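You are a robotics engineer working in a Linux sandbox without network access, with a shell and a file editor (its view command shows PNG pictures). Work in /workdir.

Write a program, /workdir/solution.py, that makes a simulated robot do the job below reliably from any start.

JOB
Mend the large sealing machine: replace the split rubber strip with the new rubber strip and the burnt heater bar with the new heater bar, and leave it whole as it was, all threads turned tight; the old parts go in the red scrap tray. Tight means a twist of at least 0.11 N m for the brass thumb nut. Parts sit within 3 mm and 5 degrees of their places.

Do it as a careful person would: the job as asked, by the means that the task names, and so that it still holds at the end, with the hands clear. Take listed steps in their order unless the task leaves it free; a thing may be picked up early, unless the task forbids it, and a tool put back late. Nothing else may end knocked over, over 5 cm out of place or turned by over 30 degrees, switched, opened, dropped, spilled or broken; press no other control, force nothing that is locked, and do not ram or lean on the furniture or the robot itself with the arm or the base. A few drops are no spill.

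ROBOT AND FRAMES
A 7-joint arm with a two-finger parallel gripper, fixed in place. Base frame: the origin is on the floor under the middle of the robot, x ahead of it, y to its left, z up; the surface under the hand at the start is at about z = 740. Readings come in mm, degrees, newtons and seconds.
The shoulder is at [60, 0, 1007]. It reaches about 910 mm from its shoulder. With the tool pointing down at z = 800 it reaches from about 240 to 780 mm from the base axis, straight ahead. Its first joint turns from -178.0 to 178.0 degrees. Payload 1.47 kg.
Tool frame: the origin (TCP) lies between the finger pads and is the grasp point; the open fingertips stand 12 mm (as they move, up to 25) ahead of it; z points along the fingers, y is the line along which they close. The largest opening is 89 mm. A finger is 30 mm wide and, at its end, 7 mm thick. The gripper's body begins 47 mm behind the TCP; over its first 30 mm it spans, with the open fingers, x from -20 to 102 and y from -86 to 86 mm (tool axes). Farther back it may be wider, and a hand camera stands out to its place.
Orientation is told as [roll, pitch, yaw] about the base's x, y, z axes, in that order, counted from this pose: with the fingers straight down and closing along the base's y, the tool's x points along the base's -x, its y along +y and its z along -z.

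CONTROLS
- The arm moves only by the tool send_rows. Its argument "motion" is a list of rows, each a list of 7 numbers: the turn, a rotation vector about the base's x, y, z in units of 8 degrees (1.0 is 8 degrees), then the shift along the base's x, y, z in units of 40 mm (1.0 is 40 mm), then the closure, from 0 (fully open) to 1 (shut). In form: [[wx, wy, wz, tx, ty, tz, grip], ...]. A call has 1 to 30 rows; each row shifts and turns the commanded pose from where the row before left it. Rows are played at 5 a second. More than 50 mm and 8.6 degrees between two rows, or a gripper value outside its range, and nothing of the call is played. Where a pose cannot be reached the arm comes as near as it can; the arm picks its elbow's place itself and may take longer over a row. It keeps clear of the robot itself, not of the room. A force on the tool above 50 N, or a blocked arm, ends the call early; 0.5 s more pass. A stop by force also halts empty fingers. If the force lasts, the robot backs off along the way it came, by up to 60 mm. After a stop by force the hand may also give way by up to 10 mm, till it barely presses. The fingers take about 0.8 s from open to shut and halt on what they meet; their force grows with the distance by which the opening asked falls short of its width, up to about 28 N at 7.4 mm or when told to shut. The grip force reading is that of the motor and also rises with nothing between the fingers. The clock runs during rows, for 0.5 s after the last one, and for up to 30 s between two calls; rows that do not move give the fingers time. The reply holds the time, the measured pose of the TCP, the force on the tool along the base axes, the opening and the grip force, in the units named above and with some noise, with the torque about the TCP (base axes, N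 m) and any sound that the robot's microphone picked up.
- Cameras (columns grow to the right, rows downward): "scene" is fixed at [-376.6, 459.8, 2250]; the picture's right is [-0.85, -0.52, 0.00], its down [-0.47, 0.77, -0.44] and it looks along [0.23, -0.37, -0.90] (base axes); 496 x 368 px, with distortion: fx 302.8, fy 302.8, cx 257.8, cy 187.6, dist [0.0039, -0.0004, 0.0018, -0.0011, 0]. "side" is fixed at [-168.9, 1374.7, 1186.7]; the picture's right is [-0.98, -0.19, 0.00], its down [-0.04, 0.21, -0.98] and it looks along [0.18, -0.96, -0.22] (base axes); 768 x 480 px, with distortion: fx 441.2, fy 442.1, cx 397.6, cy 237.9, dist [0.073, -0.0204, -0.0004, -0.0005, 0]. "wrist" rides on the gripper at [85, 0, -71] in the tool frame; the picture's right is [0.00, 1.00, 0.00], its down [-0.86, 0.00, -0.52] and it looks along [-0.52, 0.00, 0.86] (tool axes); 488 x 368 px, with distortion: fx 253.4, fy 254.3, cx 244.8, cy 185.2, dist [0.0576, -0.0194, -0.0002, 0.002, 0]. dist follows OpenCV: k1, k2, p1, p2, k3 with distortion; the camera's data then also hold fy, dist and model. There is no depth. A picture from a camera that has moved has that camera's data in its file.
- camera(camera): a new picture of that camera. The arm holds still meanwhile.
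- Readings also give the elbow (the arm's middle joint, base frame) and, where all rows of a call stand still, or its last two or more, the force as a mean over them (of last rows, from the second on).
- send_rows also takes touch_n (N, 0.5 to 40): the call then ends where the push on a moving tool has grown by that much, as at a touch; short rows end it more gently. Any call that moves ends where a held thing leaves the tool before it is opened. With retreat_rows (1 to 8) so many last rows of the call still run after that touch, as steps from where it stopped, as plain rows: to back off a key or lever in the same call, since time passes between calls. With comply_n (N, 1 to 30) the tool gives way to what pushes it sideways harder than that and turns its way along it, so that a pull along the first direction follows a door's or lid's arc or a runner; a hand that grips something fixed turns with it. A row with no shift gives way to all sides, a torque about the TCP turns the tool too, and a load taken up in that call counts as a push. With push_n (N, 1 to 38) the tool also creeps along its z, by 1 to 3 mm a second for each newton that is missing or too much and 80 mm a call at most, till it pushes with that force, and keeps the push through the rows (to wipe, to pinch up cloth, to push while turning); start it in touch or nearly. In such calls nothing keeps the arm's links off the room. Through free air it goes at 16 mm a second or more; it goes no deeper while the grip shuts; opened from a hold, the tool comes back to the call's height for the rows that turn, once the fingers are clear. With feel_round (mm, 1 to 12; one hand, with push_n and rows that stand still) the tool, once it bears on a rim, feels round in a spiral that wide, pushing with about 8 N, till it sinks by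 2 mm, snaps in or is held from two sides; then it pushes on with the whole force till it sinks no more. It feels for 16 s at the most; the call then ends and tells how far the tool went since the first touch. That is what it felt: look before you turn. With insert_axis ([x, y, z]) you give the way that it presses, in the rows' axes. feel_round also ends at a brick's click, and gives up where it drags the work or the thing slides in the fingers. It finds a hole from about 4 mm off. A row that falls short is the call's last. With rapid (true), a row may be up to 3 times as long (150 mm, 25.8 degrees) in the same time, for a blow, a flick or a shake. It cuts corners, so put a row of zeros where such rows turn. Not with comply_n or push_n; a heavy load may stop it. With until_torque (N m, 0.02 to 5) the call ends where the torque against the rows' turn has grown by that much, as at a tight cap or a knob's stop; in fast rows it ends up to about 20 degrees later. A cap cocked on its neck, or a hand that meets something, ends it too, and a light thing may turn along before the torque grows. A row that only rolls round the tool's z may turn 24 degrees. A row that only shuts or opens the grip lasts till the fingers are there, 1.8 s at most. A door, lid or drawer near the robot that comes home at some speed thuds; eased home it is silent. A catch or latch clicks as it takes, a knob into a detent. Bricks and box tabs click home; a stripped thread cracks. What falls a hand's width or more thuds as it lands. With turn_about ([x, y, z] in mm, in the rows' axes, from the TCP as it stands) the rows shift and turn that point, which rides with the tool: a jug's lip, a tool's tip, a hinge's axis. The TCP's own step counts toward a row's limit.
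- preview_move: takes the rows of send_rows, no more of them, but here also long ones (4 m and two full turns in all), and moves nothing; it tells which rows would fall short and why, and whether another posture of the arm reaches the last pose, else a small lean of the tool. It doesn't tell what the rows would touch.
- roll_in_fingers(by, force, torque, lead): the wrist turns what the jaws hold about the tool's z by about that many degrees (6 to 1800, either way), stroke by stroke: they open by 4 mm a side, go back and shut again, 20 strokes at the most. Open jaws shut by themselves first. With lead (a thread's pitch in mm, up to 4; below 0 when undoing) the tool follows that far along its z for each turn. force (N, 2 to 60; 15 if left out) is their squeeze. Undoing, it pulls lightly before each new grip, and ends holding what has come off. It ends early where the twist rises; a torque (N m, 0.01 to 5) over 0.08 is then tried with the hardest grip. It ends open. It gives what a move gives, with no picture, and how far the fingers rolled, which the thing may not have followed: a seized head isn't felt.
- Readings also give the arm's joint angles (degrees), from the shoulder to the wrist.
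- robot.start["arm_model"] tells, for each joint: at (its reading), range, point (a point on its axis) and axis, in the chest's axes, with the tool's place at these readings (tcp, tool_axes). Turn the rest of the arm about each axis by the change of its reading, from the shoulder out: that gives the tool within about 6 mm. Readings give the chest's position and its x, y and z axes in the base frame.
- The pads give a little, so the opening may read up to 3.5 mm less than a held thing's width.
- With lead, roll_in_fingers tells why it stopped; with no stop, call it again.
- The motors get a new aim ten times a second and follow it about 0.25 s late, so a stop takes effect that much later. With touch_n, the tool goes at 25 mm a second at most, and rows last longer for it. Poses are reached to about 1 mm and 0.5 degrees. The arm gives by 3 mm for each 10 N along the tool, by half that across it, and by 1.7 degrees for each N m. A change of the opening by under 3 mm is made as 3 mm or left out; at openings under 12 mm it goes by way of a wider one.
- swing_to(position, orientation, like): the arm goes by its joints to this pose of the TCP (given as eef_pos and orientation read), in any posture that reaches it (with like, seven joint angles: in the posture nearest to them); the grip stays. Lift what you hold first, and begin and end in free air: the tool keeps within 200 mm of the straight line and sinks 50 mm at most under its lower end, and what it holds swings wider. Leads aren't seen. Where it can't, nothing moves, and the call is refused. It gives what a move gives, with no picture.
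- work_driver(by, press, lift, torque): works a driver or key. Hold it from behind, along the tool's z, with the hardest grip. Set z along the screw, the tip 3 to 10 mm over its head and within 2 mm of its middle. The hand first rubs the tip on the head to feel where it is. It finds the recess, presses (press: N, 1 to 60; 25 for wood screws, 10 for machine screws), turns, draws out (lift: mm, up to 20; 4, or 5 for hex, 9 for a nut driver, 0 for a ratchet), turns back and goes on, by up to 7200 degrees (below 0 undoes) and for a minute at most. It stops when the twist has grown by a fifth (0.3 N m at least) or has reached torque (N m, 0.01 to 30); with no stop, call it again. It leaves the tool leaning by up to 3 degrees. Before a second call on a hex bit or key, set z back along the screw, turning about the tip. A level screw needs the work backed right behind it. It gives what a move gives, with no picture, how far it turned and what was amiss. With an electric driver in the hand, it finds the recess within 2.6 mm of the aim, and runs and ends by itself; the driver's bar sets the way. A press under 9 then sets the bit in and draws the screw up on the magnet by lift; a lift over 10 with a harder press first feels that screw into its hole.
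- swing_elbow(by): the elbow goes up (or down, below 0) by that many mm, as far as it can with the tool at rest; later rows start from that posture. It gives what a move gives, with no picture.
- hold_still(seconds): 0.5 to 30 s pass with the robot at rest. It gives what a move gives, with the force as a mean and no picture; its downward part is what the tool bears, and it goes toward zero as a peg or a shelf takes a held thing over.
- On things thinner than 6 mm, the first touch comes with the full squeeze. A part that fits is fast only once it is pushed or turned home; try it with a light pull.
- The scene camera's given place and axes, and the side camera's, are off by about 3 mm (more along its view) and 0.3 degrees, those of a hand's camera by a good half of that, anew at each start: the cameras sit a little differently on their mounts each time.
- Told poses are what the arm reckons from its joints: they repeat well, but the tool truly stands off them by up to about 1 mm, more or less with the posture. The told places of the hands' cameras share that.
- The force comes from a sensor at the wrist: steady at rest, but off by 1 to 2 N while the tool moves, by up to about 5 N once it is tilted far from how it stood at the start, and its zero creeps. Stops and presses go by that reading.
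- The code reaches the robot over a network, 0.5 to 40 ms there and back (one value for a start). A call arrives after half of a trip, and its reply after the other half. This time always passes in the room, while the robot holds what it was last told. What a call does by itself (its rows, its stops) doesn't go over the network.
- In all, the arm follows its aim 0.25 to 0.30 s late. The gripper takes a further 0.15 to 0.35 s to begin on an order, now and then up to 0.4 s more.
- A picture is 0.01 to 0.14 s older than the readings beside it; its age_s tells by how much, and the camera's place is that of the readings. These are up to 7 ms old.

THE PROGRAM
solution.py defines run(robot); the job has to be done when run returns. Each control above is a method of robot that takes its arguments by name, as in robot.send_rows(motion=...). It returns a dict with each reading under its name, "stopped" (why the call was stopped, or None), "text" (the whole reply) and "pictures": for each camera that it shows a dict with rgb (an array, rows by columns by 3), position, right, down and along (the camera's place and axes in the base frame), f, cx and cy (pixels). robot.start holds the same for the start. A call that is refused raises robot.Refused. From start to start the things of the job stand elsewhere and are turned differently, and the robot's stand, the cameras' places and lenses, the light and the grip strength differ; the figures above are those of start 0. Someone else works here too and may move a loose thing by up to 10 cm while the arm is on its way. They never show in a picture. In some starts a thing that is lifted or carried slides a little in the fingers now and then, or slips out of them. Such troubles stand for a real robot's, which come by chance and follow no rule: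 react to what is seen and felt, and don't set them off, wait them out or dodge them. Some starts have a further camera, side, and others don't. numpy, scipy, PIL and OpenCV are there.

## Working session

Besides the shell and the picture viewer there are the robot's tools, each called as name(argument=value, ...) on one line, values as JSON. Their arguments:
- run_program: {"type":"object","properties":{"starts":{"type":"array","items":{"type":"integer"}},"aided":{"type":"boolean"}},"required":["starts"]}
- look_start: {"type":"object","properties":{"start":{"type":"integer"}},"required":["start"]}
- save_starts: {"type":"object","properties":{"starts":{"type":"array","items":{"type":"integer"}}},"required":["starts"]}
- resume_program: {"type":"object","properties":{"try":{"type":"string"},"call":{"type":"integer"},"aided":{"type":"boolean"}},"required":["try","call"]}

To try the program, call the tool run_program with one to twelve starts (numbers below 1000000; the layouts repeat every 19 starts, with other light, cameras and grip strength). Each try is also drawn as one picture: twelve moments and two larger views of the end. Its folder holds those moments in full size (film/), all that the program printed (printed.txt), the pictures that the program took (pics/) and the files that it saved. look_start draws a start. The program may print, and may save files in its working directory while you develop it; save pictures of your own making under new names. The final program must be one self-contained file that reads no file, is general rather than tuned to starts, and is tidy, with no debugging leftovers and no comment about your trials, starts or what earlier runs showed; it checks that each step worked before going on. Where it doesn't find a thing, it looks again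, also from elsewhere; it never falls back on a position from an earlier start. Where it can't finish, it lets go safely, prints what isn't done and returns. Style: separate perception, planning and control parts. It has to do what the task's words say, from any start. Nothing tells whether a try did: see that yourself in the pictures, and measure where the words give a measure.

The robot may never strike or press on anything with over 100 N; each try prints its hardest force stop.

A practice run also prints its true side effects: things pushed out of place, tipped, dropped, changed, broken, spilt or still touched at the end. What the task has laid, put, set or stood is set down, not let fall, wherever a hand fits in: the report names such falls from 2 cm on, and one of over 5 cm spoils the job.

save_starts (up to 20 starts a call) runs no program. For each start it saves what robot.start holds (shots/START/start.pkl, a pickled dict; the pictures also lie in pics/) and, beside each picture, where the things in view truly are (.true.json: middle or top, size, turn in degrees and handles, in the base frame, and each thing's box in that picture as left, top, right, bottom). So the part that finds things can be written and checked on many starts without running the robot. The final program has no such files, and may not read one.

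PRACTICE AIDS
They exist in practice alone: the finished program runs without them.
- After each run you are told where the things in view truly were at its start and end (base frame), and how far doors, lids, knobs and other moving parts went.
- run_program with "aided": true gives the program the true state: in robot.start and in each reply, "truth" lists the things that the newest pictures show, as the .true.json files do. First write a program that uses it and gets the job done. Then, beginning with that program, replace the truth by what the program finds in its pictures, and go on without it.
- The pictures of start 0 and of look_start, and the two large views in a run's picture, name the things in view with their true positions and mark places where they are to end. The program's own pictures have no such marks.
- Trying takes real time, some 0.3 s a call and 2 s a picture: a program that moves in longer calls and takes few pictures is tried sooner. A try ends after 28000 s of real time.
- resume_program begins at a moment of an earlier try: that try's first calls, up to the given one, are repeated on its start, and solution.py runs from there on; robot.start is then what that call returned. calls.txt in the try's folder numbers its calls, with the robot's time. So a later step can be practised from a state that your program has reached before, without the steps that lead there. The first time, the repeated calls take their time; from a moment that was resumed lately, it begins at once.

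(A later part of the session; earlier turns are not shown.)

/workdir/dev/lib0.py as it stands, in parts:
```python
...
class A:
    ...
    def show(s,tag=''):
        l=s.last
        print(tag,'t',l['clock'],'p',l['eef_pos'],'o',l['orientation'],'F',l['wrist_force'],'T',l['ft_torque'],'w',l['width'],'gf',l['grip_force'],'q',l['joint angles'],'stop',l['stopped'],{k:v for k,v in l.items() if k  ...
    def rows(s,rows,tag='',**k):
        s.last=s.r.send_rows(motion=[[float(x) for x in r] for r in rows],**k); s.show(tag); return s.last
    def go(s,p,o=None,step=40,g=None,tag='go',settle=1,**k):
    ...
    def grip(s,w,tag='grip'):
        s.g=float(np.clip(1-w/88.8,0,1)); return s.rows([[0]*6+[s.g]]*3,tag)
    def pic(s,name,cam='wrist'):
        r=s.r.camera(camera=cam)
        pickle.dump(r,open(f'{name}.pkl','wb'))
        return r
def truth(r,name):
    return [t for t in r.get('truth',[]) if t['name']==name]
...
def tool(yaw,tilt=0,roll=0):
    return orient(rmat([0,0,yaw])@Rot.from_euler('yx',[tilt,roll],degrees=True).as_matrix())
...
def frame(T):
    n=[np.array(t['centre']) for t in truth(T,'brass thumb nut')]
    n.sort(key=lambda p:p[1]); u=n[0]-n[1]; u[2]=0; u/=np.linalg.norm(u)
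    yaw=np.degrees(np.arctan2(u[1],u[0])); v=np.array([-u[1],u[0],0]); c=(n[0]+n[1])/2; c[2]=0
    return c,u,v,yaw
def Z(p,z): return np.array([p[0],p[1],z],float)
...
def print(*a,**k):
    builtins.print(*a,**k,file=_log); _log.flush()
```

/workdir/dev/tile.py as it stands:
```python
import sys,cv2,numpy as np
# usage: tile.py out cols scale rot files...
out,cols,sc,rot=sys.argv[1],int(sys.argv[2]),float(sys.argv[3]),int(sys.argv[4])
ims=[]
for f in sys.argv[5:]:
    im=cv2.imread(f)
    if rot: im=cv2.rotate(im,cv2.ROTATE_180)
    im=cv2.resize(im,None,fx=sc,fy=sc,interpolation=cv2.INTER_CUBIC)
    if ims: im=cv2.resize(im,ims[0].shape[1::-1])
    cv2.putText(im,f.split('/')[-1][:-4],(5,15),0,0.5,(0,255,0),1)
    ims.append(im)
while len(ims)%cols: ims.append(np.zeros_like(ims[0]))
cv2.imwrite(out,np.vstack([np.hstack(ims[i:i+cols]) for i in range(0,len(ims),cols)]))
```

```bash
cd /workdir; d=$(ls -d runs/* | tail -1); echo $d; cut -c1-330 $d/log.txt | sed 's/ q \[[^]]*\]//'
```

```text
runs/005_start6
swing 4.9 p [419.9, 99.9, 949.6] o [0.0, 0.2, -90.1] F [0.3, 0.2, 0.2] T [-0.02, 0.04, 0.0] w 88.7 gf 0.0  
w88 7.1 p [389.5, 49.7, 780.9] o [0.1, -0.2, -90.0] F [0.4, -0.1, 0.2] T [0.01, 0.06, 0.0] w 88.7 gf 0.1  {'mean force': [0.62, -0.1, -0.09]}
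touch 11.8 p [390.3, 50.1, 752.2] o [0.1, -0.2, -90.0] F [0.2, -0.1, 0.7] T [0.01, 0.03, 0.01] w 88.7 gf 0.1 stopped in row 20: the force on the tool changed by as much as was asked; the commanded pose now lies on the row's line, as far along as the tool got {'stopped in row 20': "the force on the
still 13.0 p [390.3, 50.1, 752.2] o [0.1, -0.2, -90.0] F [0.3, 0.0, 0.6] T [0.0, 0.03, 0.01] w 88.7 gf 0.0  {'mean force': [0.26, -0.07, 0.56]}
w60 14.4 p [389.4, 50.0, 779.9] o [-0.1, 0.0, -90.0] F [0.1, -0.3, 0.1] T [0.05, 0.01, 0.01] w 60.0 gf 0.1  {'mean force': [-0.06, -0.15, 0.52]}
touch 17.8 p [390.0, 50.0, 761.0] o [-0.1, 0.0, -90.0] F [0.1, -0.3, 0.9] T [0.03, 0.01, 0.0] w 60.0 gf 0.1 stopped in row 15: the force on the tool changed by as much as was asked; the commanded pose now lies on the row's line, as far along as the tool got {'stopped in row 15': "the force on the 
still 19.0 p [390.1, 50.0, 761.0] o [-0.1, 0.0, -90.0] F [0.0, 0.0, 0.6] T [-0.01, 0.0, 0.0] w 60.0 gf 0.1  {'mean force': [0.07, -0.14, 0.77]}
w40 20.4 p [389.5, 50.1, 779.7] o [-0.1, 0.0, -90.0] F [0.0, 0.1, 0.1] T [-0.02, 0.0, 0.0] w 40.1 gf 0.1  {'mean force': [-0.22, 0.05, 0.3]}
touch 23.4 p [389.8, 50.0, 764.1] o [-0.1, 0.0, -90.0] F [0.1, -0.1, 0.6] T [0.02, 0.01, 0.0] w 40.1 gf 0.0 stopped in row 13: the force on the tool changed by as much as was asked; the commanded pose now lies on the row's line, as far along as the tool got {'stopped in row 13': "the force on the 
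still 24.6 p [389.9, 49.9, 764.1] o [-0.1, 0.0, -90.0] F [0.1, -0.1, 0.6] T [0.02, 0.03, 0.01] w 40.1 gf 0.0  {'mean force': [0.03, -0.03, 0.8]}
w30 26.0 p [389.4, 49.4, 780.0] o [-0.1, 0.0, -90.0] F [0.2, 0.1, 0.1] T [-0.02, 0.02, 0.0] w 30.0 gf 0.1  {'mean force': [0.13, 0.04, 0.36]}
touch 28.9 p [390.0, 49.8, 764.8] o [-0.1, 0.0, -90.0] F [0.3, 0.0, 0.7] T [-0.01, 0.06, 0.0] w 30.0 gf 0.1 stopped in row 12: the force on the tool changed by as much as was asked; the commanded pose now lies on the row's line, as far along as the tool got {'stopped in row 12': "the force on the 
still 30.0 p [390.0, 49.8, 764.8] o [-0.1, 0.0, -90.0] F [0.3, -0.1, 0.6] T [0.0, 0.06, 0.0] w 30.0 gf 0.1  {'mean force': [0.27, 0.05, 0.59]}
w20 31.4 p [389.3, 49.7, 779.7] o [0.1, 0.0, -90.0] F [0.4, 0.0, 0.3] T [-0.01, 0.05, 0.0] w 19.9 gf 0.1  {'mean force': [0.27, 0.0, 0.47]}
touch 34.4 p [389.9, 50.1, 765.2] o [0.1, 0.0, -90.0] F [0.4, 0.0, 1.2] T [0.0, 0.06, 0.0] w 19.9 gf 0.1 stopped in row 12: the force on the tool changed by as much as was asked; the commanded pose now lies on the row's line, as far along as the tool got {'stopped in row 12': "the force on the too
still 35.5 p [389.8, 50.1, 765.2] o [0.1, 0.0, -90.0] F [0.5, 0.0, 0.6] T [0.0, 0.08, 0.0] w 19.9 gf 0.1  {'mean force': [0.54, 0.09, 0.58]}
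w12 36.9 p [390.1, 50.4, 779.7] o [0.1, 0.0, -90.0] F [0.3, 0.0, 0.4] T [0.0, 0.04, 0.0] w 12.0 gf 0.1  {'mean force': [0.26, -0.09, 0.58]}
touch 39.9 p [390.5, 50.2, 764.9] o [0.1, 0.0, -90.0] F [0.4, -0.2, 0.8] T [0.04, 0.06, 0.0] w 12.0 gf 0.1 stopped in row 12: the force on the tool changed by as much as was asked; the commanded pose now lies on the row's line, as far along as the tool got {'stopped in row 12': "the force on the t
still 41.0 p [390.6, 50.2, 764.9] o [0.1, 0.0, -90.0] F [0.4, -0.1, 0.4] T [0.02, 0.05, 0.0] w 12.0 gf 0.1  {'mean force': [0.45, -0.17, 0.54]}
w0 42.4 p [389.2, 49.6, 780.0] o [0.1, 0.0, -90.0] F [0.5, 0.1, 0.3] T [-0.02, 0.08, -0.01] w 0.0 gf 22.5  {'mean force': [0.21, 0.15, 0.43]}
touch 45.5 p [389.4, 49.4, 764.2] o [0.0, 0.0, -90.0] F [0.4, 0.3, 0.3] T [-0.05, 0.07, -0.01] w 0.0 gf 23.1 stopped in row 13: the force on the tool changed by as much as was asked; the commanded pose now lies on the row's line, as far along as the tool got {'stopped in row 13': "the force on the
still 46.7 p [389.4, 49.3, 764.2] o [0.1, 0.0, -90.0] F [0.5, 0.1, 0.5] T [-0.01, 0.08, 0.0] w 0.0 gf 22.6  {'mean force': [0.46, 0.18, 0.43]}
go 47.9 p [389.5, 50.4, 829.9] o [0.0, -0.3, -97.7] F [0.5, 0.1, 0.1] T [-0.01, 0.08, 0.0] w 0.0 gf 22.5  
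go 49.9 p [415.1, 255.6, 829.3] o [-0.1, -0.2, -97.9] F [0.7, 0.1, 0.5] T [-0.02, 0.1, 0.0] w 0.0 gf 22.5  
go 50.8 p [414.2, 254.8, 800.5] o [-0.1, -0.2, -97.9] F [0.2, -0.2, 0.4] T [0.03, 0.02, 0.0] w 0.0 gf 22.7  
touch 53.3 p [415.0, 255.2, 790.5] o [-0.1, -0.2, -97.9] F [0.4, 0.1, 0.7] T [-0.03, 0.1, 0.0] w 0.0 gf 23.2 stopped in row 10: the force on the tool changed by as much as was asked; the commanded pose now lies on the row's line, as far along as the tool got {'stopped in row 10': "the force on the
still 54.4 p [415.0, 255.3, 790.6] o [-0.1, -0.2, -97.9] F [0.3, 0.1, 0.7] T [0.0, 0.07, 0.0] w 0.0 gf 22.9  {'mean force': [0.25, 0.07, 0.73]}
go 55.4 p [414.4, 254.8, 829.8] o [-0.1, -0.2, -97.9] F [0.5, 0.1, 0.1] T [-0.01, 0.08, -0.01] w 0.0 gf 21.9  
go 57.0 p [533.7, 238.3, 830.6] o [-0.1, -0.2, -97.9] F [0.4, 0.1, 0.7] T [-0.02, 0.06, -0.01] w 0.0 gf 22.6  
go 58.0 p [534.1, 238.5, 799.8] o [-0.1, -0.2, -97.9] F [0.6, 0.0, 0.5] T [-0.01, 0.08, 0.0] w 0.0 gf 22.5  
touch 60.4 p [534.1, 238.9, 790.2] o [-0.1, -0.2, -97.9] F [0.1, -0.3, 1.1] T [0.03, 0.05, 0.01] w 0.0 gf 22.6 stopped in row 9: the force on the tool changed by as much as was asked; the commanded pose now lies on the row's line, as far along as the tool got {'stopped in row 9': "the force on the
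still 61.5 p [534.2, 238.9, 790.2] o [-0.1, -0.2, -97.9] F [0.2, 0.0, 0.9] T [0.0, 0.04, 0.0] w 0.0 gf 23.0  {'mean force': [0.2, -0.13, 0.87]}
go 62.5 p [533.2, 238.2, 830.5] o [-0.1, -0.2, -97.9] F [0.4, 0.1, 0.3] T [-0.03, 0.06, -0.01] w 0.0 gf 22.6  
go 63.9 p [552.7, 235.5, 829.3] o [-0.1, -0.2, -97.9] F [0.3, -0.2, 0.5] T [0.02, 0.04, -0.01] w 26.0 gf 0.3  {'mean force': [0.51, -0.1, 0.52]}
go 64.9 p [552.9, 235.6, 805.4] o [-0.1, -0.2, -97.9] F [0.5, 0.0, 0.8] T [0.01, 0.08, 0.0] w 26.0 gf 0.1  
touch 67.7 p [552.8, 236.4, 791.0] o [-0.1, -0.2, -97.9] F [0.1, -0.2, 0.9] T [0.02, 0.06, 0.0] w 26.0 gf 0.1 stopped in row 11: the force on the tool changed by as much as was asked; the commanded pose now lies on the row's line, as far along as the tool got {'stopped in row 11': "the force on th
still 68.9 p [552.9, 236.4, 791.1] o [-0.1, -0.2, -97.9] F [0.4, -0.2, 0.6] T [0.03, 0.07, 0.0] w 26.0 gf 0.0  {'mean force': [0.2, -0.12, 0.85]}
go 69.9 p [552.9, 236.2, 793.0] o [-0.1, -0.2, -97.9] F [0.2, -0.1, 0.4] T [0.02, 0.02, -0.01] w 26.0 gf 0.1  
grip 71.7 p [553.3, 236.2, 793.1] o [0.0, -0.2, -97.9] F [1.9, 0.0, 0.5] T [0.02, 0.01, -0.02] w 11.2 gf 27.7  {'mean force': [1.3, 0.0, 0.5]}
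still 72.8 p [553.3, 236.2, 793.1] o [0.0, -0.2, -97.9] F [2.2, -0.1, 0.6] T [0.03, 0.01, -0.03] w 10.8 gf 27.5  {'mean force': [2.16, -0.08, 0.54]}
pull 73.7 p [553.3, 236.2, 793.1] o [0.0, -0.2, -97.9] F [3.2, 0.5, -2.7] T [0.05, -0.04, -0.03] w 10.8 gf 28.0  
[{'name': 'split rubber strip', 'centre': [554.0, 235.0, 767.0], 'size': [210.0, 11.0, 14.0], 'yaw': -98.0, 'tilt': 0, 'foot_top_z': [760.0, 774.0]}, {'name': 'large sealer lid', 'centre': [525.0, 239.0, 752.0], 'moves': 'turns', 'axis': [0.14, 0.99, 0.0], 'pivot': [474.0, 246.0, 774.0], 'now': 180.0, 'shut_open': [0.0, 180.0]}]
pull 74.5 p [553.3, 236.2, 793.5] o [0.1, -0.2, -98.0] F [4.1, 1.3, -5.7] T [0.03, -0.21, -0.04] w 10.8 gf 27.7  
[{'name': 'split rubber strip', 'centre': [554.0, 235.0, 767.0], 'size': [210.0, 11.0, 14.0], 'yaw': -98.0, 'tilt': 0, 'foot_top_z': [760.0, 775.0]}, {'name': 'large sealer lid', 'centre': [525.0, 239.0, 752.0], 'moves': 'turns', 'axis': [0.14, 0.99, 0.0], 'pivot': [474.0, 246.0, 774.0], 'now': 179.7, 'shut_open': [0.0, 180.0]}]
pull 75.3 p [553.4, 236.0, 795.8] o [0.2, -0.2, -97.9] F [4.5, 1.1, -6.4] T [0.06, -0.18, -0.05] w 11.2 gf 27.9  
[{'name': 'split rubber strip', 'centre': [554.0, 235.0, 770.0], 'size': [210.0, 11.0, 14.0], 'yaw': -98.0, 'tilt': 2, 'foot_top_z': [762.0, 777.0]}, {'name': 'large sealer lid', 'centre': [526.0, 239.0, 754.0], 'moves': 'turns', 'axis': [0.14, 0.99, 0.0], 'pivot': [474.0, 246.0, 774.0], 'now': 178.1, 'shut_open': [0.0, 180.0]}]
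pull 76.0 p [553.2, 236.3, 797.3] o [0.2, -0.2, -97.9] F [4.1, 1.3, -6.2] T [0.04, -0.23, -0.05] w 11.2 gf 27.7  
[{'name': 'split rubber strip', 'centre': [554.0, 235.0, 771.0], 'size': [210.0, 11.0, 14.0], 'yaw': -98.0, 'tilt': 3, 'foot_top_z': [764.0, 778.0]}, {'name': 'large sealer lid', 'centre': [526.0, 239.0, 755.0], 'moves': 'turns', 'axis': [0.14, 0.99, 0.0], 'pivot': [474.0, 246.0, 774.0], 'now': 177.3, 'shut_open': [0.0, 180.0]}]
pull 76.8 p [553.5, 236.2, 799.7] o [0.1, -0.2, -97.9] F [4.0, 0.9, -5.4] T [0.07, -0.18, -0.04] w 10.8 gf 27.5  
[{'name': 'split rubber strip', 'centre': [554.0, 235.0, 773.0], 'size': [210.0, 11.0, 14.0], 'yaw': -98.0, 'tilt': 4, 'foot_top_z': [766.0, 781.0]}, {'name': 'large sealer lid', 'centre': [527.0, 239.0, 756.0], 'moves': 'turns', 'axis': [0.14, 0.99, 0.0], 'pivot': [474.0, 246.0, 774.0], 'now': 175.6, 'shut_open': [0.0, 180.0]}]
pull 77.6 p [553.3, 236.3, 801.8] o [0.1, -0.2, -98.0] F [4.4, 1.3, -5.2] T [0.03, -0.13, -0.03] w 10.8 gf 28.1  
[{'name': 'split rubber strip', 'centre': [554.0, 235.0, 775.0], 'size': [210.0, 11.0, 14.0], 'yaw': -98.0, 'tilt': 6, 'foot_top_z': [768.0, 783.0]}, {'name': 'large sealer lid', 'centre': [527.0, 239.0, 757.0], 'moves': 'turns', 'axis': [0.14, 0.99, 0.0], 'pivot': [474.0, 246.0, 774.0], 'now': 174.2, 'shut_open': [0.0, 180.0]}]
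pull 78.4 p [553.2, 236.3, 804.5] o [0.0, -0.2, -97.9] F [4.3, 1.1, -4.5] T [0.05, -0.1, -0.03] w 10.8 gf 28.0  
[{'name': 'split rubber strip', 'centre': [554.0, 235.0, 778.0], 'size': [210.0, 11.0, 14.0], 'yaw': -98.0, 'tilt': 8, 'foot_top_z': [770.0, 785.0]}, {'name': 'large sealer lid', 'centre': [528.0, 239.0, 759.0], 'moves': 'turns', 'axis': [0.14, 0.99, 0.0], 'pivot': [474.0, 246.0, 774.0], 'now': 172.4, 'shut_open': [0.0, 180.0]}]
pull 79.2 p [552.8, 236.3, 806.3] o [0.0, -0.2, -97.9] F [3.8, 1.0, -4.5] T [0.07, -0.11, -0.04] w 10.8 gf 27.8  
[{'name': 'split rubber strip', 'centre': [554.0, 235.0, 780.0], 'size': [210.0, 11.0, 14.0], 'yaw': -98.0, 'tilt': 9, 'foot_top_z': [772.0, 787.0]}, {'name': 'large sealer lid', 'centre': [528.0, 239.0, 760.0], 'moves': 'turns', 'axis': [0.14, 0.99, 0.0], 'pivot': [474.0, 246.0, 774.0], 'now': 171.1, 'shut_open': [0.0, 180.0]}]
pull 80.0 p [552.7, 236.3, 808.4] o [0.0, -0.2, -97.9] F [3.6, 0.7, -4.4] T [0.08, -0.1, -0.05] w 10.8 gf 28.8  
[{'name': 'split rubber strip', 'centre': [553.0, 235.0, 781.0], 'size': [210.0, 11.0, 14.0], 'yaw': -98.0, 'tilt': 10, 'foot_top_z': [774.0, 789.0]}, {'name': 'large sealer lid', 'centre': [528.0, 239.0, 762.0], 'moves': 'turns', 'axis': [0.14, 0.99, 0.0], 'pivot': [474.0, 246.0, 774.0], 'now': 169.7, 'shut_open': [0.0, 180.0]}
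pull 80.8 p [552.6, 236.2, 810.2] o [0.0, -0.2, -97.9] F [3.3, 0.6, -4.4] T [0.1, -0.13, -0.05] w 10.4 gf 27.5  
[{'name': 'split rubber strip', 'centre': [553.0, 235.0, 783.0], 'size': [210.0, 11.0, 14.0], 'yaw': -98.0, 'tilt': 12, 'foot_top_z': [775.0, 791.0]}, {'name': 'large sealer lid', 'centre': [529.0, 239.0, 763.0], 'moves': 'turns', 'axis': [0.14, 0.99, 0.0], 'pivot': [474.0, 246.0, 774.0], 'now': 168.4, 'shut_open': [0.0, 180.0]}
```

```bash
cd /workdir; cat >> dev/lib0.py <<'E'
def _show(s,tag=''):
    l=s.last
    ex={k:v for k,v in l.items() if k not in('clock','eef_pos','orientation','wrist_force','ft_torque','width','grip_force','joint angles','stopped','text','pictures','elbow','chest position','chest axes','truth','arm_model',"joints allow a turn about the tool's z of",'mean force') and not k.startswith('stopped')}
    f=lambda v:' '.join('%g'%x for x in v)
    tr=''
    for nm in getattr(s,'watch',[]):
        for t in truth(l,nm):
            tr+=' | '+(f"{f(t['centre'])} y{t['yaw']:g} t{t['tilt']} {f(t['foot_top_z'])}" if 'yaw' in t else f"lid {t['now']}")
    print(tag,l['clock'],'p',f(l['eef_pos']),'o',f(l['orientation']),'F',f(l.get('mean force',l['wrist_force'])),'T',f(l['ft_torque']),'w',l['width'],l['grip_force'],(l['stopped'] or '')[:40],ex or '',tr)
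A.show=_show
E
cat > solution.py <<'E'
import sys; sys.path.insert(0,'/workdir/dev')
import numpy as np, os
from lib0 import *
def run(robot):
    a=A(robot)
    T=robot.start
    c,u,v,yaw=frame(T)
    a.swing([420,250,950],-90)
    s=c+v*160-u*88
    a.go(Z(s,830),[0,0,yaw],g=1-26/88.8,settle=3); a.go(Z(s,800)); a.touch(-14,n=2,step=1.5)
    a.go(a.p+[0,0,1]); a.grip(0); a.pic('s1')
    a.watch=['split rubber strip','large sealer lid']
    for i in range(6):
        a.rows([[0,0,0,0,0,2/40,1]],'pull')
    for i in range(6):
        a.rows([[0,0,0,0,0,-2/40,1]],'back')
    a.pic('s2')
    for i in range(8):
        a.rows([[*(v*2/8),0,0,0,1]],'pitch',turn_about=[float(x) for x in u*15+[0,0,-25]])
    a.pic('s3')
    for i in range(5):
        a.rows([[0,0,0,0,0,2/40,1]],'pull')
    a.pic('s3')
E
```

```text
(no output)
```

run_program(starts=[6], aided=true)

```text
start 6: the program ran to its end; ended at 33 s after 35 calls; force stops 0; side effects: vs strip old is still touched; picture: runs/006_start6/film.png
truly, at the start (base frame, mm): large vacuum sealer middle [423.0, 254.0, 758.0], turned -98.0 degrees; new heater bar middle [606.0, 170.0, 746.0], turned -89.0 degrees; brass thumb nut middle [412.0, 379.0, 773.0], turned -98.0 degrees; brass thumb nut middle [378.0, 137.0, 773.0], turned -98.0 degrees; foam ring middle [437.0, 252.0, 768.0], turned -98.0 degrees; foam ring middle [512.0, 241.0, 768.0], turned -98.0 degrees; new rubber strip middle [666.0, 177.0, 747.0], turned -94.0 degrees; split rubber strip middle [554.0, 235.0, 767.0], turned -98.0 degrees; burnt heater bar middle [395.0, 258.0, 767.0], turned -98.0 degrees; scrap top [514.0, -85.0, 744.0], turned -100.0 degrees; red scrap tray middle [514.0, -85.0, 751.0], turned -100.0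 degrees; large sealer lid middle [525.0, 239.0, 752.0], turned to 180.0 degrees (shut 0.0, open 180.0)
truly, at the end (base frame, mm): large vacuum sealer middle [423.0, 254.0, 758.0], turned -98.0 degrees; new heater bar middle [606.0, 170.0, 746.0], turned -89.0 degrees; brass thumb nut middle [412.0, 378.0, 773.0], turned -98.0 degrees; brass thumb nut middle [378.0, 137.0, 773.0], turned -98.0 degrees; foam ring middle [437.0, 252.0, 768.0], turned -98.0 degrees; foam ring middle [512.0, 241.0, 768.0], turned -98.0 degrees; new rubber strip middle [666.0, 177.0, 747.0], turned -94.0 degrees; split rubber strip middle [553.0, 234.0, 778.0], turned -98.0 degrees; burnt heater bar middle [395.0, 258.0, 767.0], turned -98.0 degrees; large sealer lid middle [525.0, 239.0, 752.0], turned to 180.0 degrees (shut 0.0, open 180.0); white card box lid flap middle [463.0, 469.0, 741.0], turned to 0.0 degrees (shut 90.0, open 0.0); white card box left lid wing middle [554.0, 548.0, 741.0], turned to 0.0 degrees (shut 90.0, open 0.0); green carton middle [633.0, 540.0, 748.0], turned -85.0 degrees; white card box lid middle [463.0, 550.0, 741.0], turned to 0.0 degrees (shut 90.0, open 0.0); leaflet middle [832.0, 178.0, 873.0], turned -102.0 degrees; white card box right lid wing middle [372.0, 548.0, 741.0], turned to 0.0 degrees (shut 90.0, open 0.0)
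truly, parts that move: large sealer lid turns from 0 (shut) to 180 (open) degrees: 180 at the start, 173.8 to 180 on the way, 180 at the end; white card box lid flap turns from 90 (shut) to 0 (open) degrees: 0 at the start, 0 to 0 on the way, 0 at the end; white card box right lid wing turns from 90 (shut) to 0 (open) degrees: 0 at the start, 0 to 0 on the way, 0 at the end; white card box lid turns from 90 (shut) to 0 (open) degrees: 0 at the start, 0 to 0 on the way, 0 at the end; white card box left lid wing turns from 90 (shut) to 0 (open) degrees: 0 at the start, 0 to 0 on the way, 0 at the end
```

```bash
cd /workdir; d=$(ls -d runs/* | tail -1); echo $d; cut -c1-330 $d/log.txt
```

```text
runs/006_start6
swing 4.6 p 419.6 249.5 949.8 o -0.1 0 -90 F 0.2 0 0.1 T 0 0.03 0.01 w 88.7 0.0   
go 7.0 p 565.7 322.8 829.7 o 0 -0.1 -97.8 F 0.59 0.09 0.07 T 0.02 0.01 0.01 w 26.0 0.1   
go 8.0 p 565.7 322.9 799.9 o 0 -0.2 -97.8 F 0.3 0.1 0.2 T -0.01 0.04 0 w 26.0 0.1   
touch 10.5 p 566.3 323 789.1 o 0 -0.1 -97.8 F 0.3 -0.2 0.9 T 0.03 0.06 -0.01 w 26.0 0.0 stopped in row 10: the force on the tool  
go 11.5 p 566 322.9 790 o 0 -0.1 -97.8 F 0 -0.1 0.2 T 0.01 0.01 0 w 26.0 0.1   
grip 13.3 p 565.8 323 789.9 o 0 -0.1 -97.8 F -0.25 -0.13 0.23 T 0.04 0.07 -0.04 w 11.2 27.9   
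pull 14.1 p 565.7 323 790 o 0 -0.1 -97.8 F 1.1 0.9 -3.9 T 0.05 0.02 -0.02 w 11.2 28.1    | 554 235 767 y-98 t0 760 774 | lid 180.0
pull 14.9 p 565.7 322.9 791.4 o 0.3 -0.1 -97.9 F 0.9 0.6 -6.6 T 0.07 -0.18 -0.08 w 11.2 28.3    | 554 235 768 y-98 t1 761 776 | lid 179.0
pull 15.7 p 565.7 322.9 793.2 o 0.3 -0.1 -97.9 F -0.2 -0.1 -6.7 T 0.08 -0.23 -0.09 w 11.2 27.7    | 554 235 770 y-98 t2 763 777 | lid 177.8
pull 16.5 p 565.7 323 795.3 o 0.4 -0.1 -97.9 F -0.2 0.1 -7 T 0 -0.17 -0.08 w 11.2 27.7    | 554 235 772 y-98 t4 765 780 | lid 176.4
pull 17.3 p 565.9 322.8 797.1 o 0.4 -0.1 -97.9 F -0.1 0 -7.1 T 0.04 -0.17 -0.07 w 11.2 28.2    | 554 235 774 y-98 t5 766 781 | lid 175.1
pull 18.1 p 565.9 323.1 798.8 o 0.4 -0.1 -97.9 F -0.6 0.3 -7.2 T -0.05 -0.23 -0.08 w 11.2 27.4    | 554 235 776 y-98 t6 768 783 | lid 173.9
back 18.9 p 565.9 323.1 799 o 0.4 -0.1 -98 F -1.9 -0.6 -4 T -0.03 -0.19 -0.09 w 11.2 28.0    | 554 235 776 y-98 t6 768 783 | lid 173.8
back 19.7 p 565.9 322.8 798.3 o 0 -0.1 -98 F -1.2 -0.6 0 T -0.03 0.13 -0.02 w 11.2 27.7    | 554 235 775 y-98 t6 767 783 | lid 174.3
back 20.4 p 566 323 796.4 o 0 -0.1 -98 F -0.3 -0.2 0.5 T -0.03 0.17 -0.03 w 11.2 28.1    | 554 235 773 y-98 t4 766 780 | lid 175.8
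back 21.2 p 566.2 323 794.5 o -0.1 -0.1 -98 F 0.2 0 0.7 T -0.01 0.17 -0.02 w 11.2 28.0    | 554 235 771 y-98 t3 764 778 | lid 177.1
back 22.0 p 566 322.9 791.8 o -0.1 -0.1 -98 F 0.4 -0.3 0.9 T 0.06 0.21 -0.01 w 11.2 28.4    | 554 235 769 y-98 t1 761 776 | lid 178.9
back 22.8 p 565.8 322.9 790.1 o -0.1 -0.1 -98 F 0.6 0.4 1.6 T -0.01 0.18 -0.02 w 10.8 27.7    | 554 235 767 y-98 t0 760 774 | lid 180.0
pitch 23.7 p 565.6 322.5 790.2 o 0.3 0.9 -98 F 1.1 1.9 0.5 T -0.55 0.07 -0.01 w 10.8 28.0    | 554 235 767 y-98 t0 760 774 | lid 180.0
pitch 24.4 p 565.5 321.8 790.3 o 0.3 3.1 -98 F 2.3 2.4 -1.2 T -0.5 0.09 0.01 w 10.8 27.9    | 554 235 767 y-98 t0 760 774 | lid 180.0
pitch 25.2 p 565.6 321.1 790.2 o -0.1 4.9 -98 F 1.2 2.4 -1.6 T -0.51 0.05 0 w 10.8 28.2    | 554 235 767 y-98 t0 760 774 | lid 180.0
pitch 26.0 p 565.9 319.7 793.8 o 0.2 7.3 -98 F -0.6 1 3.1 T -0.48 0.09 -0.05 w 11.2 28.1  {'heard': 'pop'}  | 554 235 769 y-98 t1 760 778 | lid 180.0
pitch 26.8 p 565.5 318.9 795.3 o 0.1 9 -98 F 0.2 0.4 3.8 T -0.55 0.09 0.03 w 10.8 27.7    | 554 235 770 y-98 t2 760 780 | lid 180.0
pitch 27.6 p 565.3 318.3 794.5 o 0.3 11.1 -98 F 0.4 0.5 3.4 T -0.53 0.13 0.01 w 10.8 27.7    | 554 235 770 y-98 t2 760 780 | lid 180.0
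pitch 28.4 p 565.5 317 795.8 o 0.2 13.1 -98 F 0 0.9 3.6 T -0.55 0.06 -0.01 w 10.8 28.0    | 554 234 771 y-98 t2 760 781 | lid 180.0
pitch 29.2 p 565.1 316.2 796 o 0.4 15.1 -98 F 0 0.5 3.8 T -0.53 0.06 0.03 w 10.8 27.0    | 554 234 771 y-98 t2 760 782 | lid 180.0
pull 30.0 p 564.7 316.2 797.2 o 0.3 15.4 -98.1 F 0.2 -0.1 2.3 T -0.36 0.02 0.06 w 10.8 27.6    | 553 234 772 y-98 t3 760 783 | lid 180.0
pull 30.8 p 564.7 316 798.1 o 0.3 15.7 -98.1 F 0.4 -0.2 1.3 T -0.15 0.02 0.07 w 10.8 27.6    | 553 234 772 y-98 t3 760 784 | lid 180.0
pull 31.6 p 564.8 315.7 799.8 o 0.3 16.1 -98.1 F 0.4 -0.2 -0.1 T 0.01 -0.02 0.08 w 10.8 27.7    | 553 234 773 y-98 t3 761 786 | lid 180.0
pull 32.4 p 564.6 316 801.8 o 0.3 16 -98.1 F 0.2 0 0.2 T -0.01 0.01 0.03 w 10.8 28.3    | 553 234 776 y-98 t3 763 788 | lid 180.0
pull 33.2 p 564.7 315.9 804 o 0.3 16 -98.1 F 0.2 0.2 0.7 T -0.05 0.03 0.02 w 10.8 28.5    | 553 234 778 y-98 t3 765 790 | lid 180.0
```

```bash
cd /workdir; cat > solution.py <<'E'
import sys; sys.path.insert(0,'/workdir/dev')
import numpy as np, os
from lib0 import *
def run(robot):
    a=A(robot)
    T=robot.start
    c,u,v,yaw=frame(T)
    a.swing([420,250,950],-90)
    for k,sg in enumerate([1,-1]):
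        s=c+u*122*sg
        a.watch=[]
        a.go(Z(s,840),[0,0,yaw],g=1-34/88.8,settle=3); a.go(Z(s,801.5),settle=2); a.pic('n0')
        a.grip(0); a.pic('n1')
        a.watch=['brass thumb nut']
        for i in range(4):
            a.last=robot.roll_in_fingers(by=-720,lead=-0.7,force=20); a.show('roll'); print(a.last['text'][-420:] if i==0 else '', a.last['joint angles'])
            if a.last['width']<22: break
        a.g=1
        a.pic('n2')
        for i in range(3): a.rows([[0,0,0,0,0,3/40,1]],'up')
        a.go(a.p+[0,0,20],[0,0,yaw]); a.pic('n3')
        P=c+u*185+v*(0+50*k)
        a.go(Z(P,830)); a.go(Z(P,786)); a.touch(-12,n=2,step=1); a.grip(36); a.go(Z(P,830))
    a.watch=[]
    for sg in [1,-1]:
        s=c+u*122*sg
        a.go(Z(s+u*40,810),tool(yaw,-25),g=0); a.pic('stud')
        a.go(Z(s+u*60,810),tool(yaw)); a.pic('stud')
    a.go(Z(c,830),[0,0,yaw],g=1-30/88.8,settle=3); a.go(Z(c,792.5),settle=2); a.watch=['burnt heater bar']; a.grip(0); a.pic('b')
    for i in range(8): a.rows([[0,0,0,0,0,2/40,1]],'up')
    a.go(a.p+[0,0,20]); a.pic('b')
    a.go(a.p+v*21); a.pic('b')
E
```

```text
(no output)
```

run_program(starts=[6], aided=true)

```text
start 6: the program ran to its end; ended at 463 s after 65 calls; force stops 0; side effects: vs heater old is still touched; picture: runs/007_start6/film.png
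truly, at the start (base frame, mm): large vacuum sealer middle [423.0, 254.0, 758.0], turned -98.0 degrees; new heater bar middle [606.0, 170.0, 746.0], turned -89.0 degrees; brass thumb nut middle [412.0, 379.0, 773.0], turned -98.0 degrees; brass thumb nut middle [378.0, 137.0, 773.0], turned -98.0 degrees; foam ring middle [437.0, 252.0, 768.0], turned -98.0 degrees; foam ring middle [512.0, 241.0, 768.0], turned -98.0 degrees; new rubber strip middle [666.0, 177.0, 747.0], turned -94.0 degrees; split rubber strip middle [554.0, 235.0, 767.0], turned -98.0 degrees; burnt heater bar middle [395.0, 258.0, 767.0], turned -98.0 degrees; scrap top [514.0, -85.0, 744.0], turned -100.0 degrees; red scrap tray middle [514.0, -85.0, 751.0], turned -100.0 degrees; large sealer lid middle [525.0, 239.0, 752.0], turned to 180.0 degrees (shut 0.0, open 180.0)
truly, at the end (base frame, mm): large vacuum sealer middle [423.0, 254.0, 758.0], turned -98.0 degrees; new heater bar middle [606.0, 170.0, 746.0], turned -89.0 degrees; brass thumb nut middle [419.0, 68.0, 749.0], turned -101.0 degrees; brass thumb nut middle [370.0, 74.0, 749.0], turned 82.0 degrees; foam ring middle [437.0, 252.0, 768.0], turned -98.0 degrees; foam ring middle [512.0, 241.0, 768.0], turned -98.0 degrees; new rubber strip middle [666.0, 177.0, 747.0], turned -94.0 degrees; split rubber strip middle [553.0, 235.0, 767.0], turned -98.0 degrees; burnt heater bar middle [416.0, 254.0, 803.0], turned -98.0 degrees; large sealer lid middle [525.0, 239.0, 752.0], turned to 180.0 degrees (shut 0.0, open 180.0); white card box lid flap middle [463.0, 469.0, 741.0], turned to 0.0 degrees (shut 90.0, open 0.0); white card box right lid wing middle [372.0, 548.0, 741.0], turned to 0.0 degrees (shut 90.0, open 0.0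); white card box lid middle [463.0, 550.0, 741.0], turned to 0.0 degrees (shut 90.0, open 0.0); white card box left lid wing middle [554.0, 548.0, 741.0], turned to 0.0 degrees (shut 90.0, open 0.0); red scrap tray middle [514.0, -85.0, 751.0], turned -100.0 degrees; green carton middle [633.0, 540.0, 748.0], turned -85.0 degrees
truly, parts that move: large sealer lid turns from 0 (shut) to 180 (open) degrees: 180 at the start, 180 to 180 on the way, 180 at the end; white card box lid flap turns from 90 (shut) to 0 (open) degrees: 0 at the start, 0 to 0 on the way, 0 at the end; white card box right lid wing turns from 90 (shut) to 0 (open) degrees: 0 at the start, 0 to 0 on the way, 0 at the end; white card box lid turns from 90 (shut) to 0 (open) degrees: 0 at the start, 0 to 0 on the way, 0 at the end; white card box left lid wing turns from 90 (shut) to 0 (open) degrees: 0 at the start, 0 to 0 on the way, 0 at the end; white card box back wall turns from 90 (shut) to 0 (open) degrees: -0 at the start, -0 to -0 on the way, -0 at the end; white card box right back ear turns from 90 (shut) to 0 (open) degrees: 0 at the start, 0 to 0 on the way, 0 at the end
```

```bash
cd /workdir; d=$(ls -d runs/* | tail -1); echo $d; cut -c1-420 $d/log.txt; ls $d/pics/*wrist.png | xargs -n1 basename | tr '\n' ' '
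```

```text
runs/007_start6
swing 4.6 p 419.6 249.5 949.8 o -0.1 0 -90 F 0.2 0 0.1 T 0 0.03 0.01 w 88.7 0.0   
go 6.8 p 378.7 137.7 839.9 o 0 0.1 -97.7 F 0.32 -0.15 -0.24 T 0 0.02 0 w 33.6 0.1   
go 8.0 p 377.8 137.2 801.8 o 0 0.1 -97.7 F 0.67 0.05 -0.35 T 0.02 0.05 0.01 w 33.6 0.0   
grip 9.6 p 377.8 137.1 801.7 o 0.1 0.1 -98.3 F 0.38 -0.2 0.36 T 0.03 0.01 -0.01 w 20.7 28.2   
roll 69.6 p 377.5 137 803.5 o 0.8 -0.1 -98 F 0.24 -0.26 0.44 T 0.04 0.03 -0.01 w 31.5 0.1  {'fingers rolled': -720.0, 'strokes': 6}  | 412 378 773 y-98 t0 764 783 | 378 137 775 y-98 t0 765 784
clock: 69.6
eef_pos: [377.5, 137.0, 803.5]
orientation: [0.8, -0.1, -98.0]
wrist_force: [0.2, -0.2, 0.4]
mean force: [0.24, -0.26, 0.44]
ft_torque: [0.04, 0.03, -0.01]
width: 31.5
grip_force: 0.1
joint angles: [20.2, -5.3, 3.4, 154.5, -0.3, 30.3, -58.2]
elbow: [81.9, 11.8, 1304.0]
chest position: [-0.0, 0.0, 1006.9]
chest axes: [[1.0, 0.0, 0.0], [0.0, 1.0, 0.0], [0.0, 0.0, 1.0]]
fingers rolled: -720.0
strokes: 6 [20.2, -5.3, 3.4, 154.5, -0.3, 30.3, -58.2]
roll 130.1 p 377.4 136.8 804.6 o 1.4 -0.2 -98.5 F 0.59 0.09 0.66 T -0.01 0.09 -0.01 w 31.5 0.0  {'fingers rolled': -720.0, 'strokes': 6}  | 412 378 773 y-98 t0 764 783 | 378 137 776 y-99 t0 767 786
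 [17.4, -5.9, 6.4, 154.9, -0.6, 29.9, -57.1]
roll 191.8 p 377.3 136.7 805.9 o 1.1 -0.3 -98.2 F 0.49 -0.32 0.26 T 0.05 0.07 0 w 31.5 0.0  {'fingers rolled': -720.0, 'strokes': 6}  | 412 378 773 y-98 t0 764 783 | 378 137 778 y-99 t0 768 787
 [17.2, -6.0, 6.6, 154.6, -0.3, 30.6, -57.7]
roll 210.6 p 376.9 136.9 811.8 o -0.5 -0.9 1.9 F 0.4 -0.5 0.1 T 0.07 0.06 0 w 20.7 28.0 it has come off its thread and is still  {'fingers rolled': -280.0, 'strokes': 3}  | 412 378 773 y-98 t0 764 783 | 377 137 783 y-179 t2 773 793
 [24.4, -7.0, -0.8, 154.4, -1.8, 32.0, -156.8]
up 211.5 p 376.7 136.9 814.7 o -0.5 -0.9 1.9 F 0.4 -0.2 0.2 T 0.03 0.06 0 w 20.7 27.4    | 412 378 773 y-98 t0 764 783 | 377 136 786 y-179 t2 776 796
up 212.3 p 376.6 136.8 817.9 o -0.5 -0.9 1.9 F 0.5 -0.2 0.1 T 0.02 0.07 0 w 20.7 27.9    | 412 378 773 y-98 t0 764 783 | 377 136 789 y-179 t2 779 799
up 213.1 p 377.3 137.2 821.1 o -0.5 -1 1.9 F 0.2 -0.1 0.2 T 0 0.04 -0.02 w 20.7 28.0    | 412 378 773 y-98 t0 764 783 | 378 137 792 y-179 t2 782 802
go 216.4 p 377.4 137 840.9 o -0.1 0.2 -97.6 F 0.4 0.1 0.2 T -0.01 0.06 0 w 20.7 27.8    | 412 378 773 y-98 t0 764 783 | 378 137 812 y82 t1 802 822
go 217.7 p 368.4 74.8 829.4 o -0.2 0.1 -97.5 F 0.4 -0.3 0.2 T 0.04 0.06 0 w 20.7 27.5    | 412 378 773 y-98 t0 764 783 | 368 75 801 y82 t1 791 811
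go 218.9 p 369.5 74.5 786.3 o -0.2 0.1 -97.5 F 0.3 -0.3 0.4 T 0.04 0.05 0 w 20.7 28.1    | 412 378 773 y-98 t0 764 783 | 370 75 757 y82 t1 748 767
touch 221.4 p 369.8 74.6 778.2 o -0.2 0.1 -97.5 F 0.7 0.1 0.7 T 0 0.06 -0.01 w 20.7 28.1 stopped in row 10: the force on the tool   | 412 378 773 y-98 t0 764 783 | 370 75 750 y82 t1 740 759
grip 223.0 p 369.8 74.6 778.2 o -0.2 0.1 -97.5 F 0.48 -0.06 0.5 T 0.01 0.08 -0.01 w 35.5 0.1    | 412 378 773 y-98 t0 764 783 | 370 74 749 y82 t0 740 759
go 224.2 p 368.8 75.3 830.4 o -0.1 0.1 -97.5 F 0.3 0.1 0.4 T -0.02 0.05 -0.01 w 35.5 0.0    | 412 378 773 y-98 t0 764 783 | 370 74 749 y82 t0 740 759
go 227.0 p 412.2 378.1 839.6 o -0.1 0.2 -98 F 0.43 0.13 0.62 T 0.05 0.06 0 w 35.5 0.1   
go 228.2 p 411.8 378.7 801.7 o -0.1 0.2 -98 F 0.6 0.03 0.11 T 0.01 0.04 0 w 35.5 0.0   
grip 230.0 p 411.9 378.7 801.8 o 0 0.2 -98 F 0.47 -0.15 0.63 T 0.04 0.03 -0.02 w 20.7 28.5   
roll 291.7 p 411.8 378 803.6 o -0.8 -0.2 -98.2 F 0.13 0.04 0.61 T 0.02 0.03 -0.01 w 31.5 0.3  {'fingers rolled': -720.0, 'strokes': 6}  | 412 378 775 y-99 t0 765 784 | 370 74 749 y82 t0 740 759
clock: 291.7
eef_pos: [411.8, 378.0, 803.6]
orientation: [-0.8, -0.2, -98.2]
wrist_force: [0.3, -0.1, 0.7]
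mean force: [0.13, 0.04, 0.61]
ft_torque: [0.02, 0.03, -0.01]
width: 31.5
grip_force: 0.3
joint angles: [25.3, 24.1, 22.7, 116.3, -12.6, 42.7, -26.1]
elbow: [199.0, 88.2, 1254.9]
chest position: [-0.0, 0.0, 1006.9]
chest axes: [[1.0, 0.0, 0.0], [0.0, 1.0, 0.0], [0.0, 0.0, 1.0]]
fingers rolled: -720.0
strokes: 6 [25.3, 24.1, 22.7, 116.3, -12.6, 42.7, -26.1]
roll 354.7 p 412.1 377.9 805.3 o -1.3 -0.4 -97.4 F 0.23 -0.11 0.31 T 0 0.02 -0.01 w 31.5 0.2  {'fingers rolled': -720.0, 'strokes': 6}  | 412 378 776 y-99 t0 767 786 | 370 74 749 y82 t0 740 759
 [23.4, 24.4, 24.7, 115.8, -13.3, 43.6, -26.7]
roll 418.1 p 412.2 378.7 807.2 o -1.2 -0.6 -96.6 F 0.18 -0.22 0.35 T 0.01 0.06 0 w 31.5 0.0  {'fingers rolled': -720.0, 'strokes': 6}  | 412 378 778 y-100 t0 768 787 | 370 74 749 y82 t0 740 759
 [23.0, 24.5, 25.3, 115.4, -13.8, 44.3, -26.9]
roll 426.9 p 412.5 378.1 812.7 o 1 0.8 63.5 F 0.2 0 -0.1 T -0.01 0.03 0 w 20.7 27.6 it has come off its thread and is still  {'fingers rolled': -160.0, 'strokes': 2}  | 412 378 783 y60 t2 773 793 | 370 74 749 y82 t0 740 759
 [-3.0, 35.0, 54.8, 113.9, -35.8, 51.4, -172.4]
up 427.7 p 412.2 378.3 815.7 o 1.1 0.8 63.5 F 0.1 -0.1 -0.3 T 0.02 0 0 w 20.7 28.0    | 412 378 786 y60 t2 776 796 | 370 74 749 y82 t0 740 759
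up 428.5 p 412.1 378 818.8 o 1.1 0.8 63.5 F 0.2 -0.3 0.3 T 0.04 0.02 0 w 20.7 27.8    | 412 378 789 y60 t2 779 799 | 370 74 749 y82 t0 740 759
up 429.3 p 412.4 377.6 821.7 o 1 0.8 63.5 F 0 -0.2 0.2 T 0.02 0 -0.01 w 20.7 27.7    | 412 378 792 y60 t2 782 802 | 370 74 749 y82 t0 740 759
go 434.3 p 412.4 377.8 842.5 o 0.3 -0.1 -98 F 0.1 -0.3 0.1 T 0.04 0.02 0 w 20.7 27.9    | 413 378 813 y-101 t1 803 823 | 370 74 749 y82 t0 740 759
go 436.8 p 418.9 68.4 829.9 o 0.2 -0.1 -98 F 0.1 -0.4 0 T 0.05 0.01 0 w 20.7 28.0    | 419 68 800 y-101 t1 791 810 | 370 74 749 y82 t0 740 759
go 437.9 p 418 67.9 786 o 0.2 -0.1 -98 F 0.1 -0.4 0 T 0.06 0.02 -0.01 w 20.7 27.9    | 418 68 756 y-101 t1 747 766 | 370 74 749 y82 t0 740 759
touch 440.3 p 418.7 68.3 779.1 o 0.3 -0.1 -97.9 F 0.1 -0.4 0.5 T 0.07 -0.02 0 w 20.7 27.8 stopped in row 9: the force on the tool    | 419 68 750 y-101 t1 740 759 | 370 74 749 y82 t0 740 759
grip 441.9 p 418.6 68.3 779.1 o 0.2 -0.1 -97.9 F 0.12 -0.37 0.47 T 0.06 0.02 0 w 35.5 0.1    | 419 68 749 y-101 t0 740 759 | 370 74 749 y82 t0 740 759
go 443.1 p 418.7 68 829.4 o 0.3 -0.1 -97.9 F -0.1 -0.3 0.2 T 0.04 -0.02 -0.01 w 35.5 0.1    | 419 68 749 y-101 t0 740 759 | 370 74 749 y82 t0 740 759
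go 444.7 p 372.1 97.5 810.9 o -0.4 -24.8 -98 F 0.5 0.3 0.1 T -0.01 0.08 -0.03 w 88.7 0.1   
go 446.3 p 369.6 77.3 809.7 o 0.1 0 -98.2 F 0.1 -0.3 0.3 T 0.04 0.02 0 w 88.7 0.1   
go 448.7 p 406.7 339.4 810.1 o 0 -25 -98 F 0.3 0.2 0.4 T 0 0.04 -0.01 w 88.7 0.1   
go 450.4 p 404.3 319.1 810.1 o 0.1 0 -97.9 F 0.1 -0.2 0.4 T 0.04 0.02 0 w 88.7 0.1   
go 452.0 p 394.8 258.1 829.8 o -0.2 0 -98 F -0.17 -0.54 0.5 T 0.01 -0.02 0 w 30.0 0.0   
go 453.2 p 394.5 258.4 792.1 o -0.1 0 -98 F 0.46 0.01 -0.06 T 0.02 -0.01 -0.01 w 30.0 0.1   
grip 455.0 p 394.4 258.5 792.1 o -0.1 0.1 -98 F -0.17 -0.2 0.7 T -0.2 0.02 -0.04 w 14.1 28.3    | 395 258 768 y-98 t0 761 774
up 455.8 p 394.6 258 793.7 o -0.1 0 -98 F 0.3 -0.1 -0.5 T 0.01 0.05 0 w 14.1 27.4    | 395 257 769 y-98 t0 763 776
up 456.6 p 394.7 258.1 796.4 o -0.1 0 -98 F 0.2 -0.3 -0.4 T 0.05 0.03 0.01 w 14.1 27.9    | 395 257 772 y-98 t0 765 778
up 457.4 p 394.8 258.2 798.5 o -0.1 0.1 -98 F -0.1 -0.6 -0.5 T 0.09 -0.01 0 w 14.1 27.4    | 395 257 774 y-98 t0 767 780
up 458.2 p 394.8 258 800 o -0.1 0 -98 F 0.1 -0.4 -0.5 T 0.06 -0.01 0 w 14.1 27.7    | 395 257 776 y-98 t0 769 782
up 459.0 p 394.7 258 802.2 o -0.1 0 -98 F 0.2 -0.3 -0.4 T 0.04 0.02 0 w 14.1 28.0    | 395 257 778 y-98 t0 771 784
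up 459.8 p 394.4 257.9 804.3 o -0.1 0 -98 F 0 0 -0.5 T 0 -0.02 -0.01 w 14.1 28.1    | 395 257 780 y-98 t0 773 786
up 460.5 p 394.6 258.1 806.2 o -0.1 0 -98 F 0.1 -0.4 -0.7 T 0.06 0.01 0 w 14.1 28.4    | 395 257 781 y-98 t0 775 788
up 461.3 p 394.5 258.3 808.1 o -0.1 0 -98 F -0.3 -0.5 -0.6 T 0.07 -0.02 0.01 w 14.1 28.2    | 395 257 784 y-98 t0 777 790
go 462.3 p 394.5 258.5 828.5 o -0.1 0 -98 F 0.1 0 -0.5 T 0 -0.01 -0.01 w 14.1 27.2    | 395 258 804 y-98 t0 797 810
go 463.4 p 415.6 254.9 827.9 o -0.1 0 -98 F 0.1 -0.2 -0.5 T 0.02 0 0 w 14.1 27.8    | 416 254 803 y-98 t0 797 810
000_wrist.png 005_wrist.png 007_wrist.png 016_wrist.png 021_wrist.png 030_wrist.png 032_wrist.png 040_wrist.png 045_wrist.png 053_wrist.png 055_wrist.png 057_wrist.png 059_wrist.png 063_wrist.png 073_wrist.png 075_wrist.png 
```

```bash
cd /workdir; P=runs/007_start6/pics; ls -l --time-style=full-iso runs/007_start6/{solution.py,log.txt,n0.pkl,n3.pkl} | cut -c30-; python3 dev/tile.py dev/a.png 3 1.3 0 $P/{005,021,053,055,057,059,063,073,075}_wrist.png
```

```text
12 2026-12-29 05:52:36.741716057 +0000 runs/007_start6/log.txt
38 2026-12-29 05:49:05.246729249 +0000 runs/007_start6/n0.pkl
38 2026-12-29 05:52:15.587170828 +0000 runs/007_start6/n3.pkl
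41 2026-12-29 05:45:07.472058700 +0000 runs/007_start6/solution.py
```

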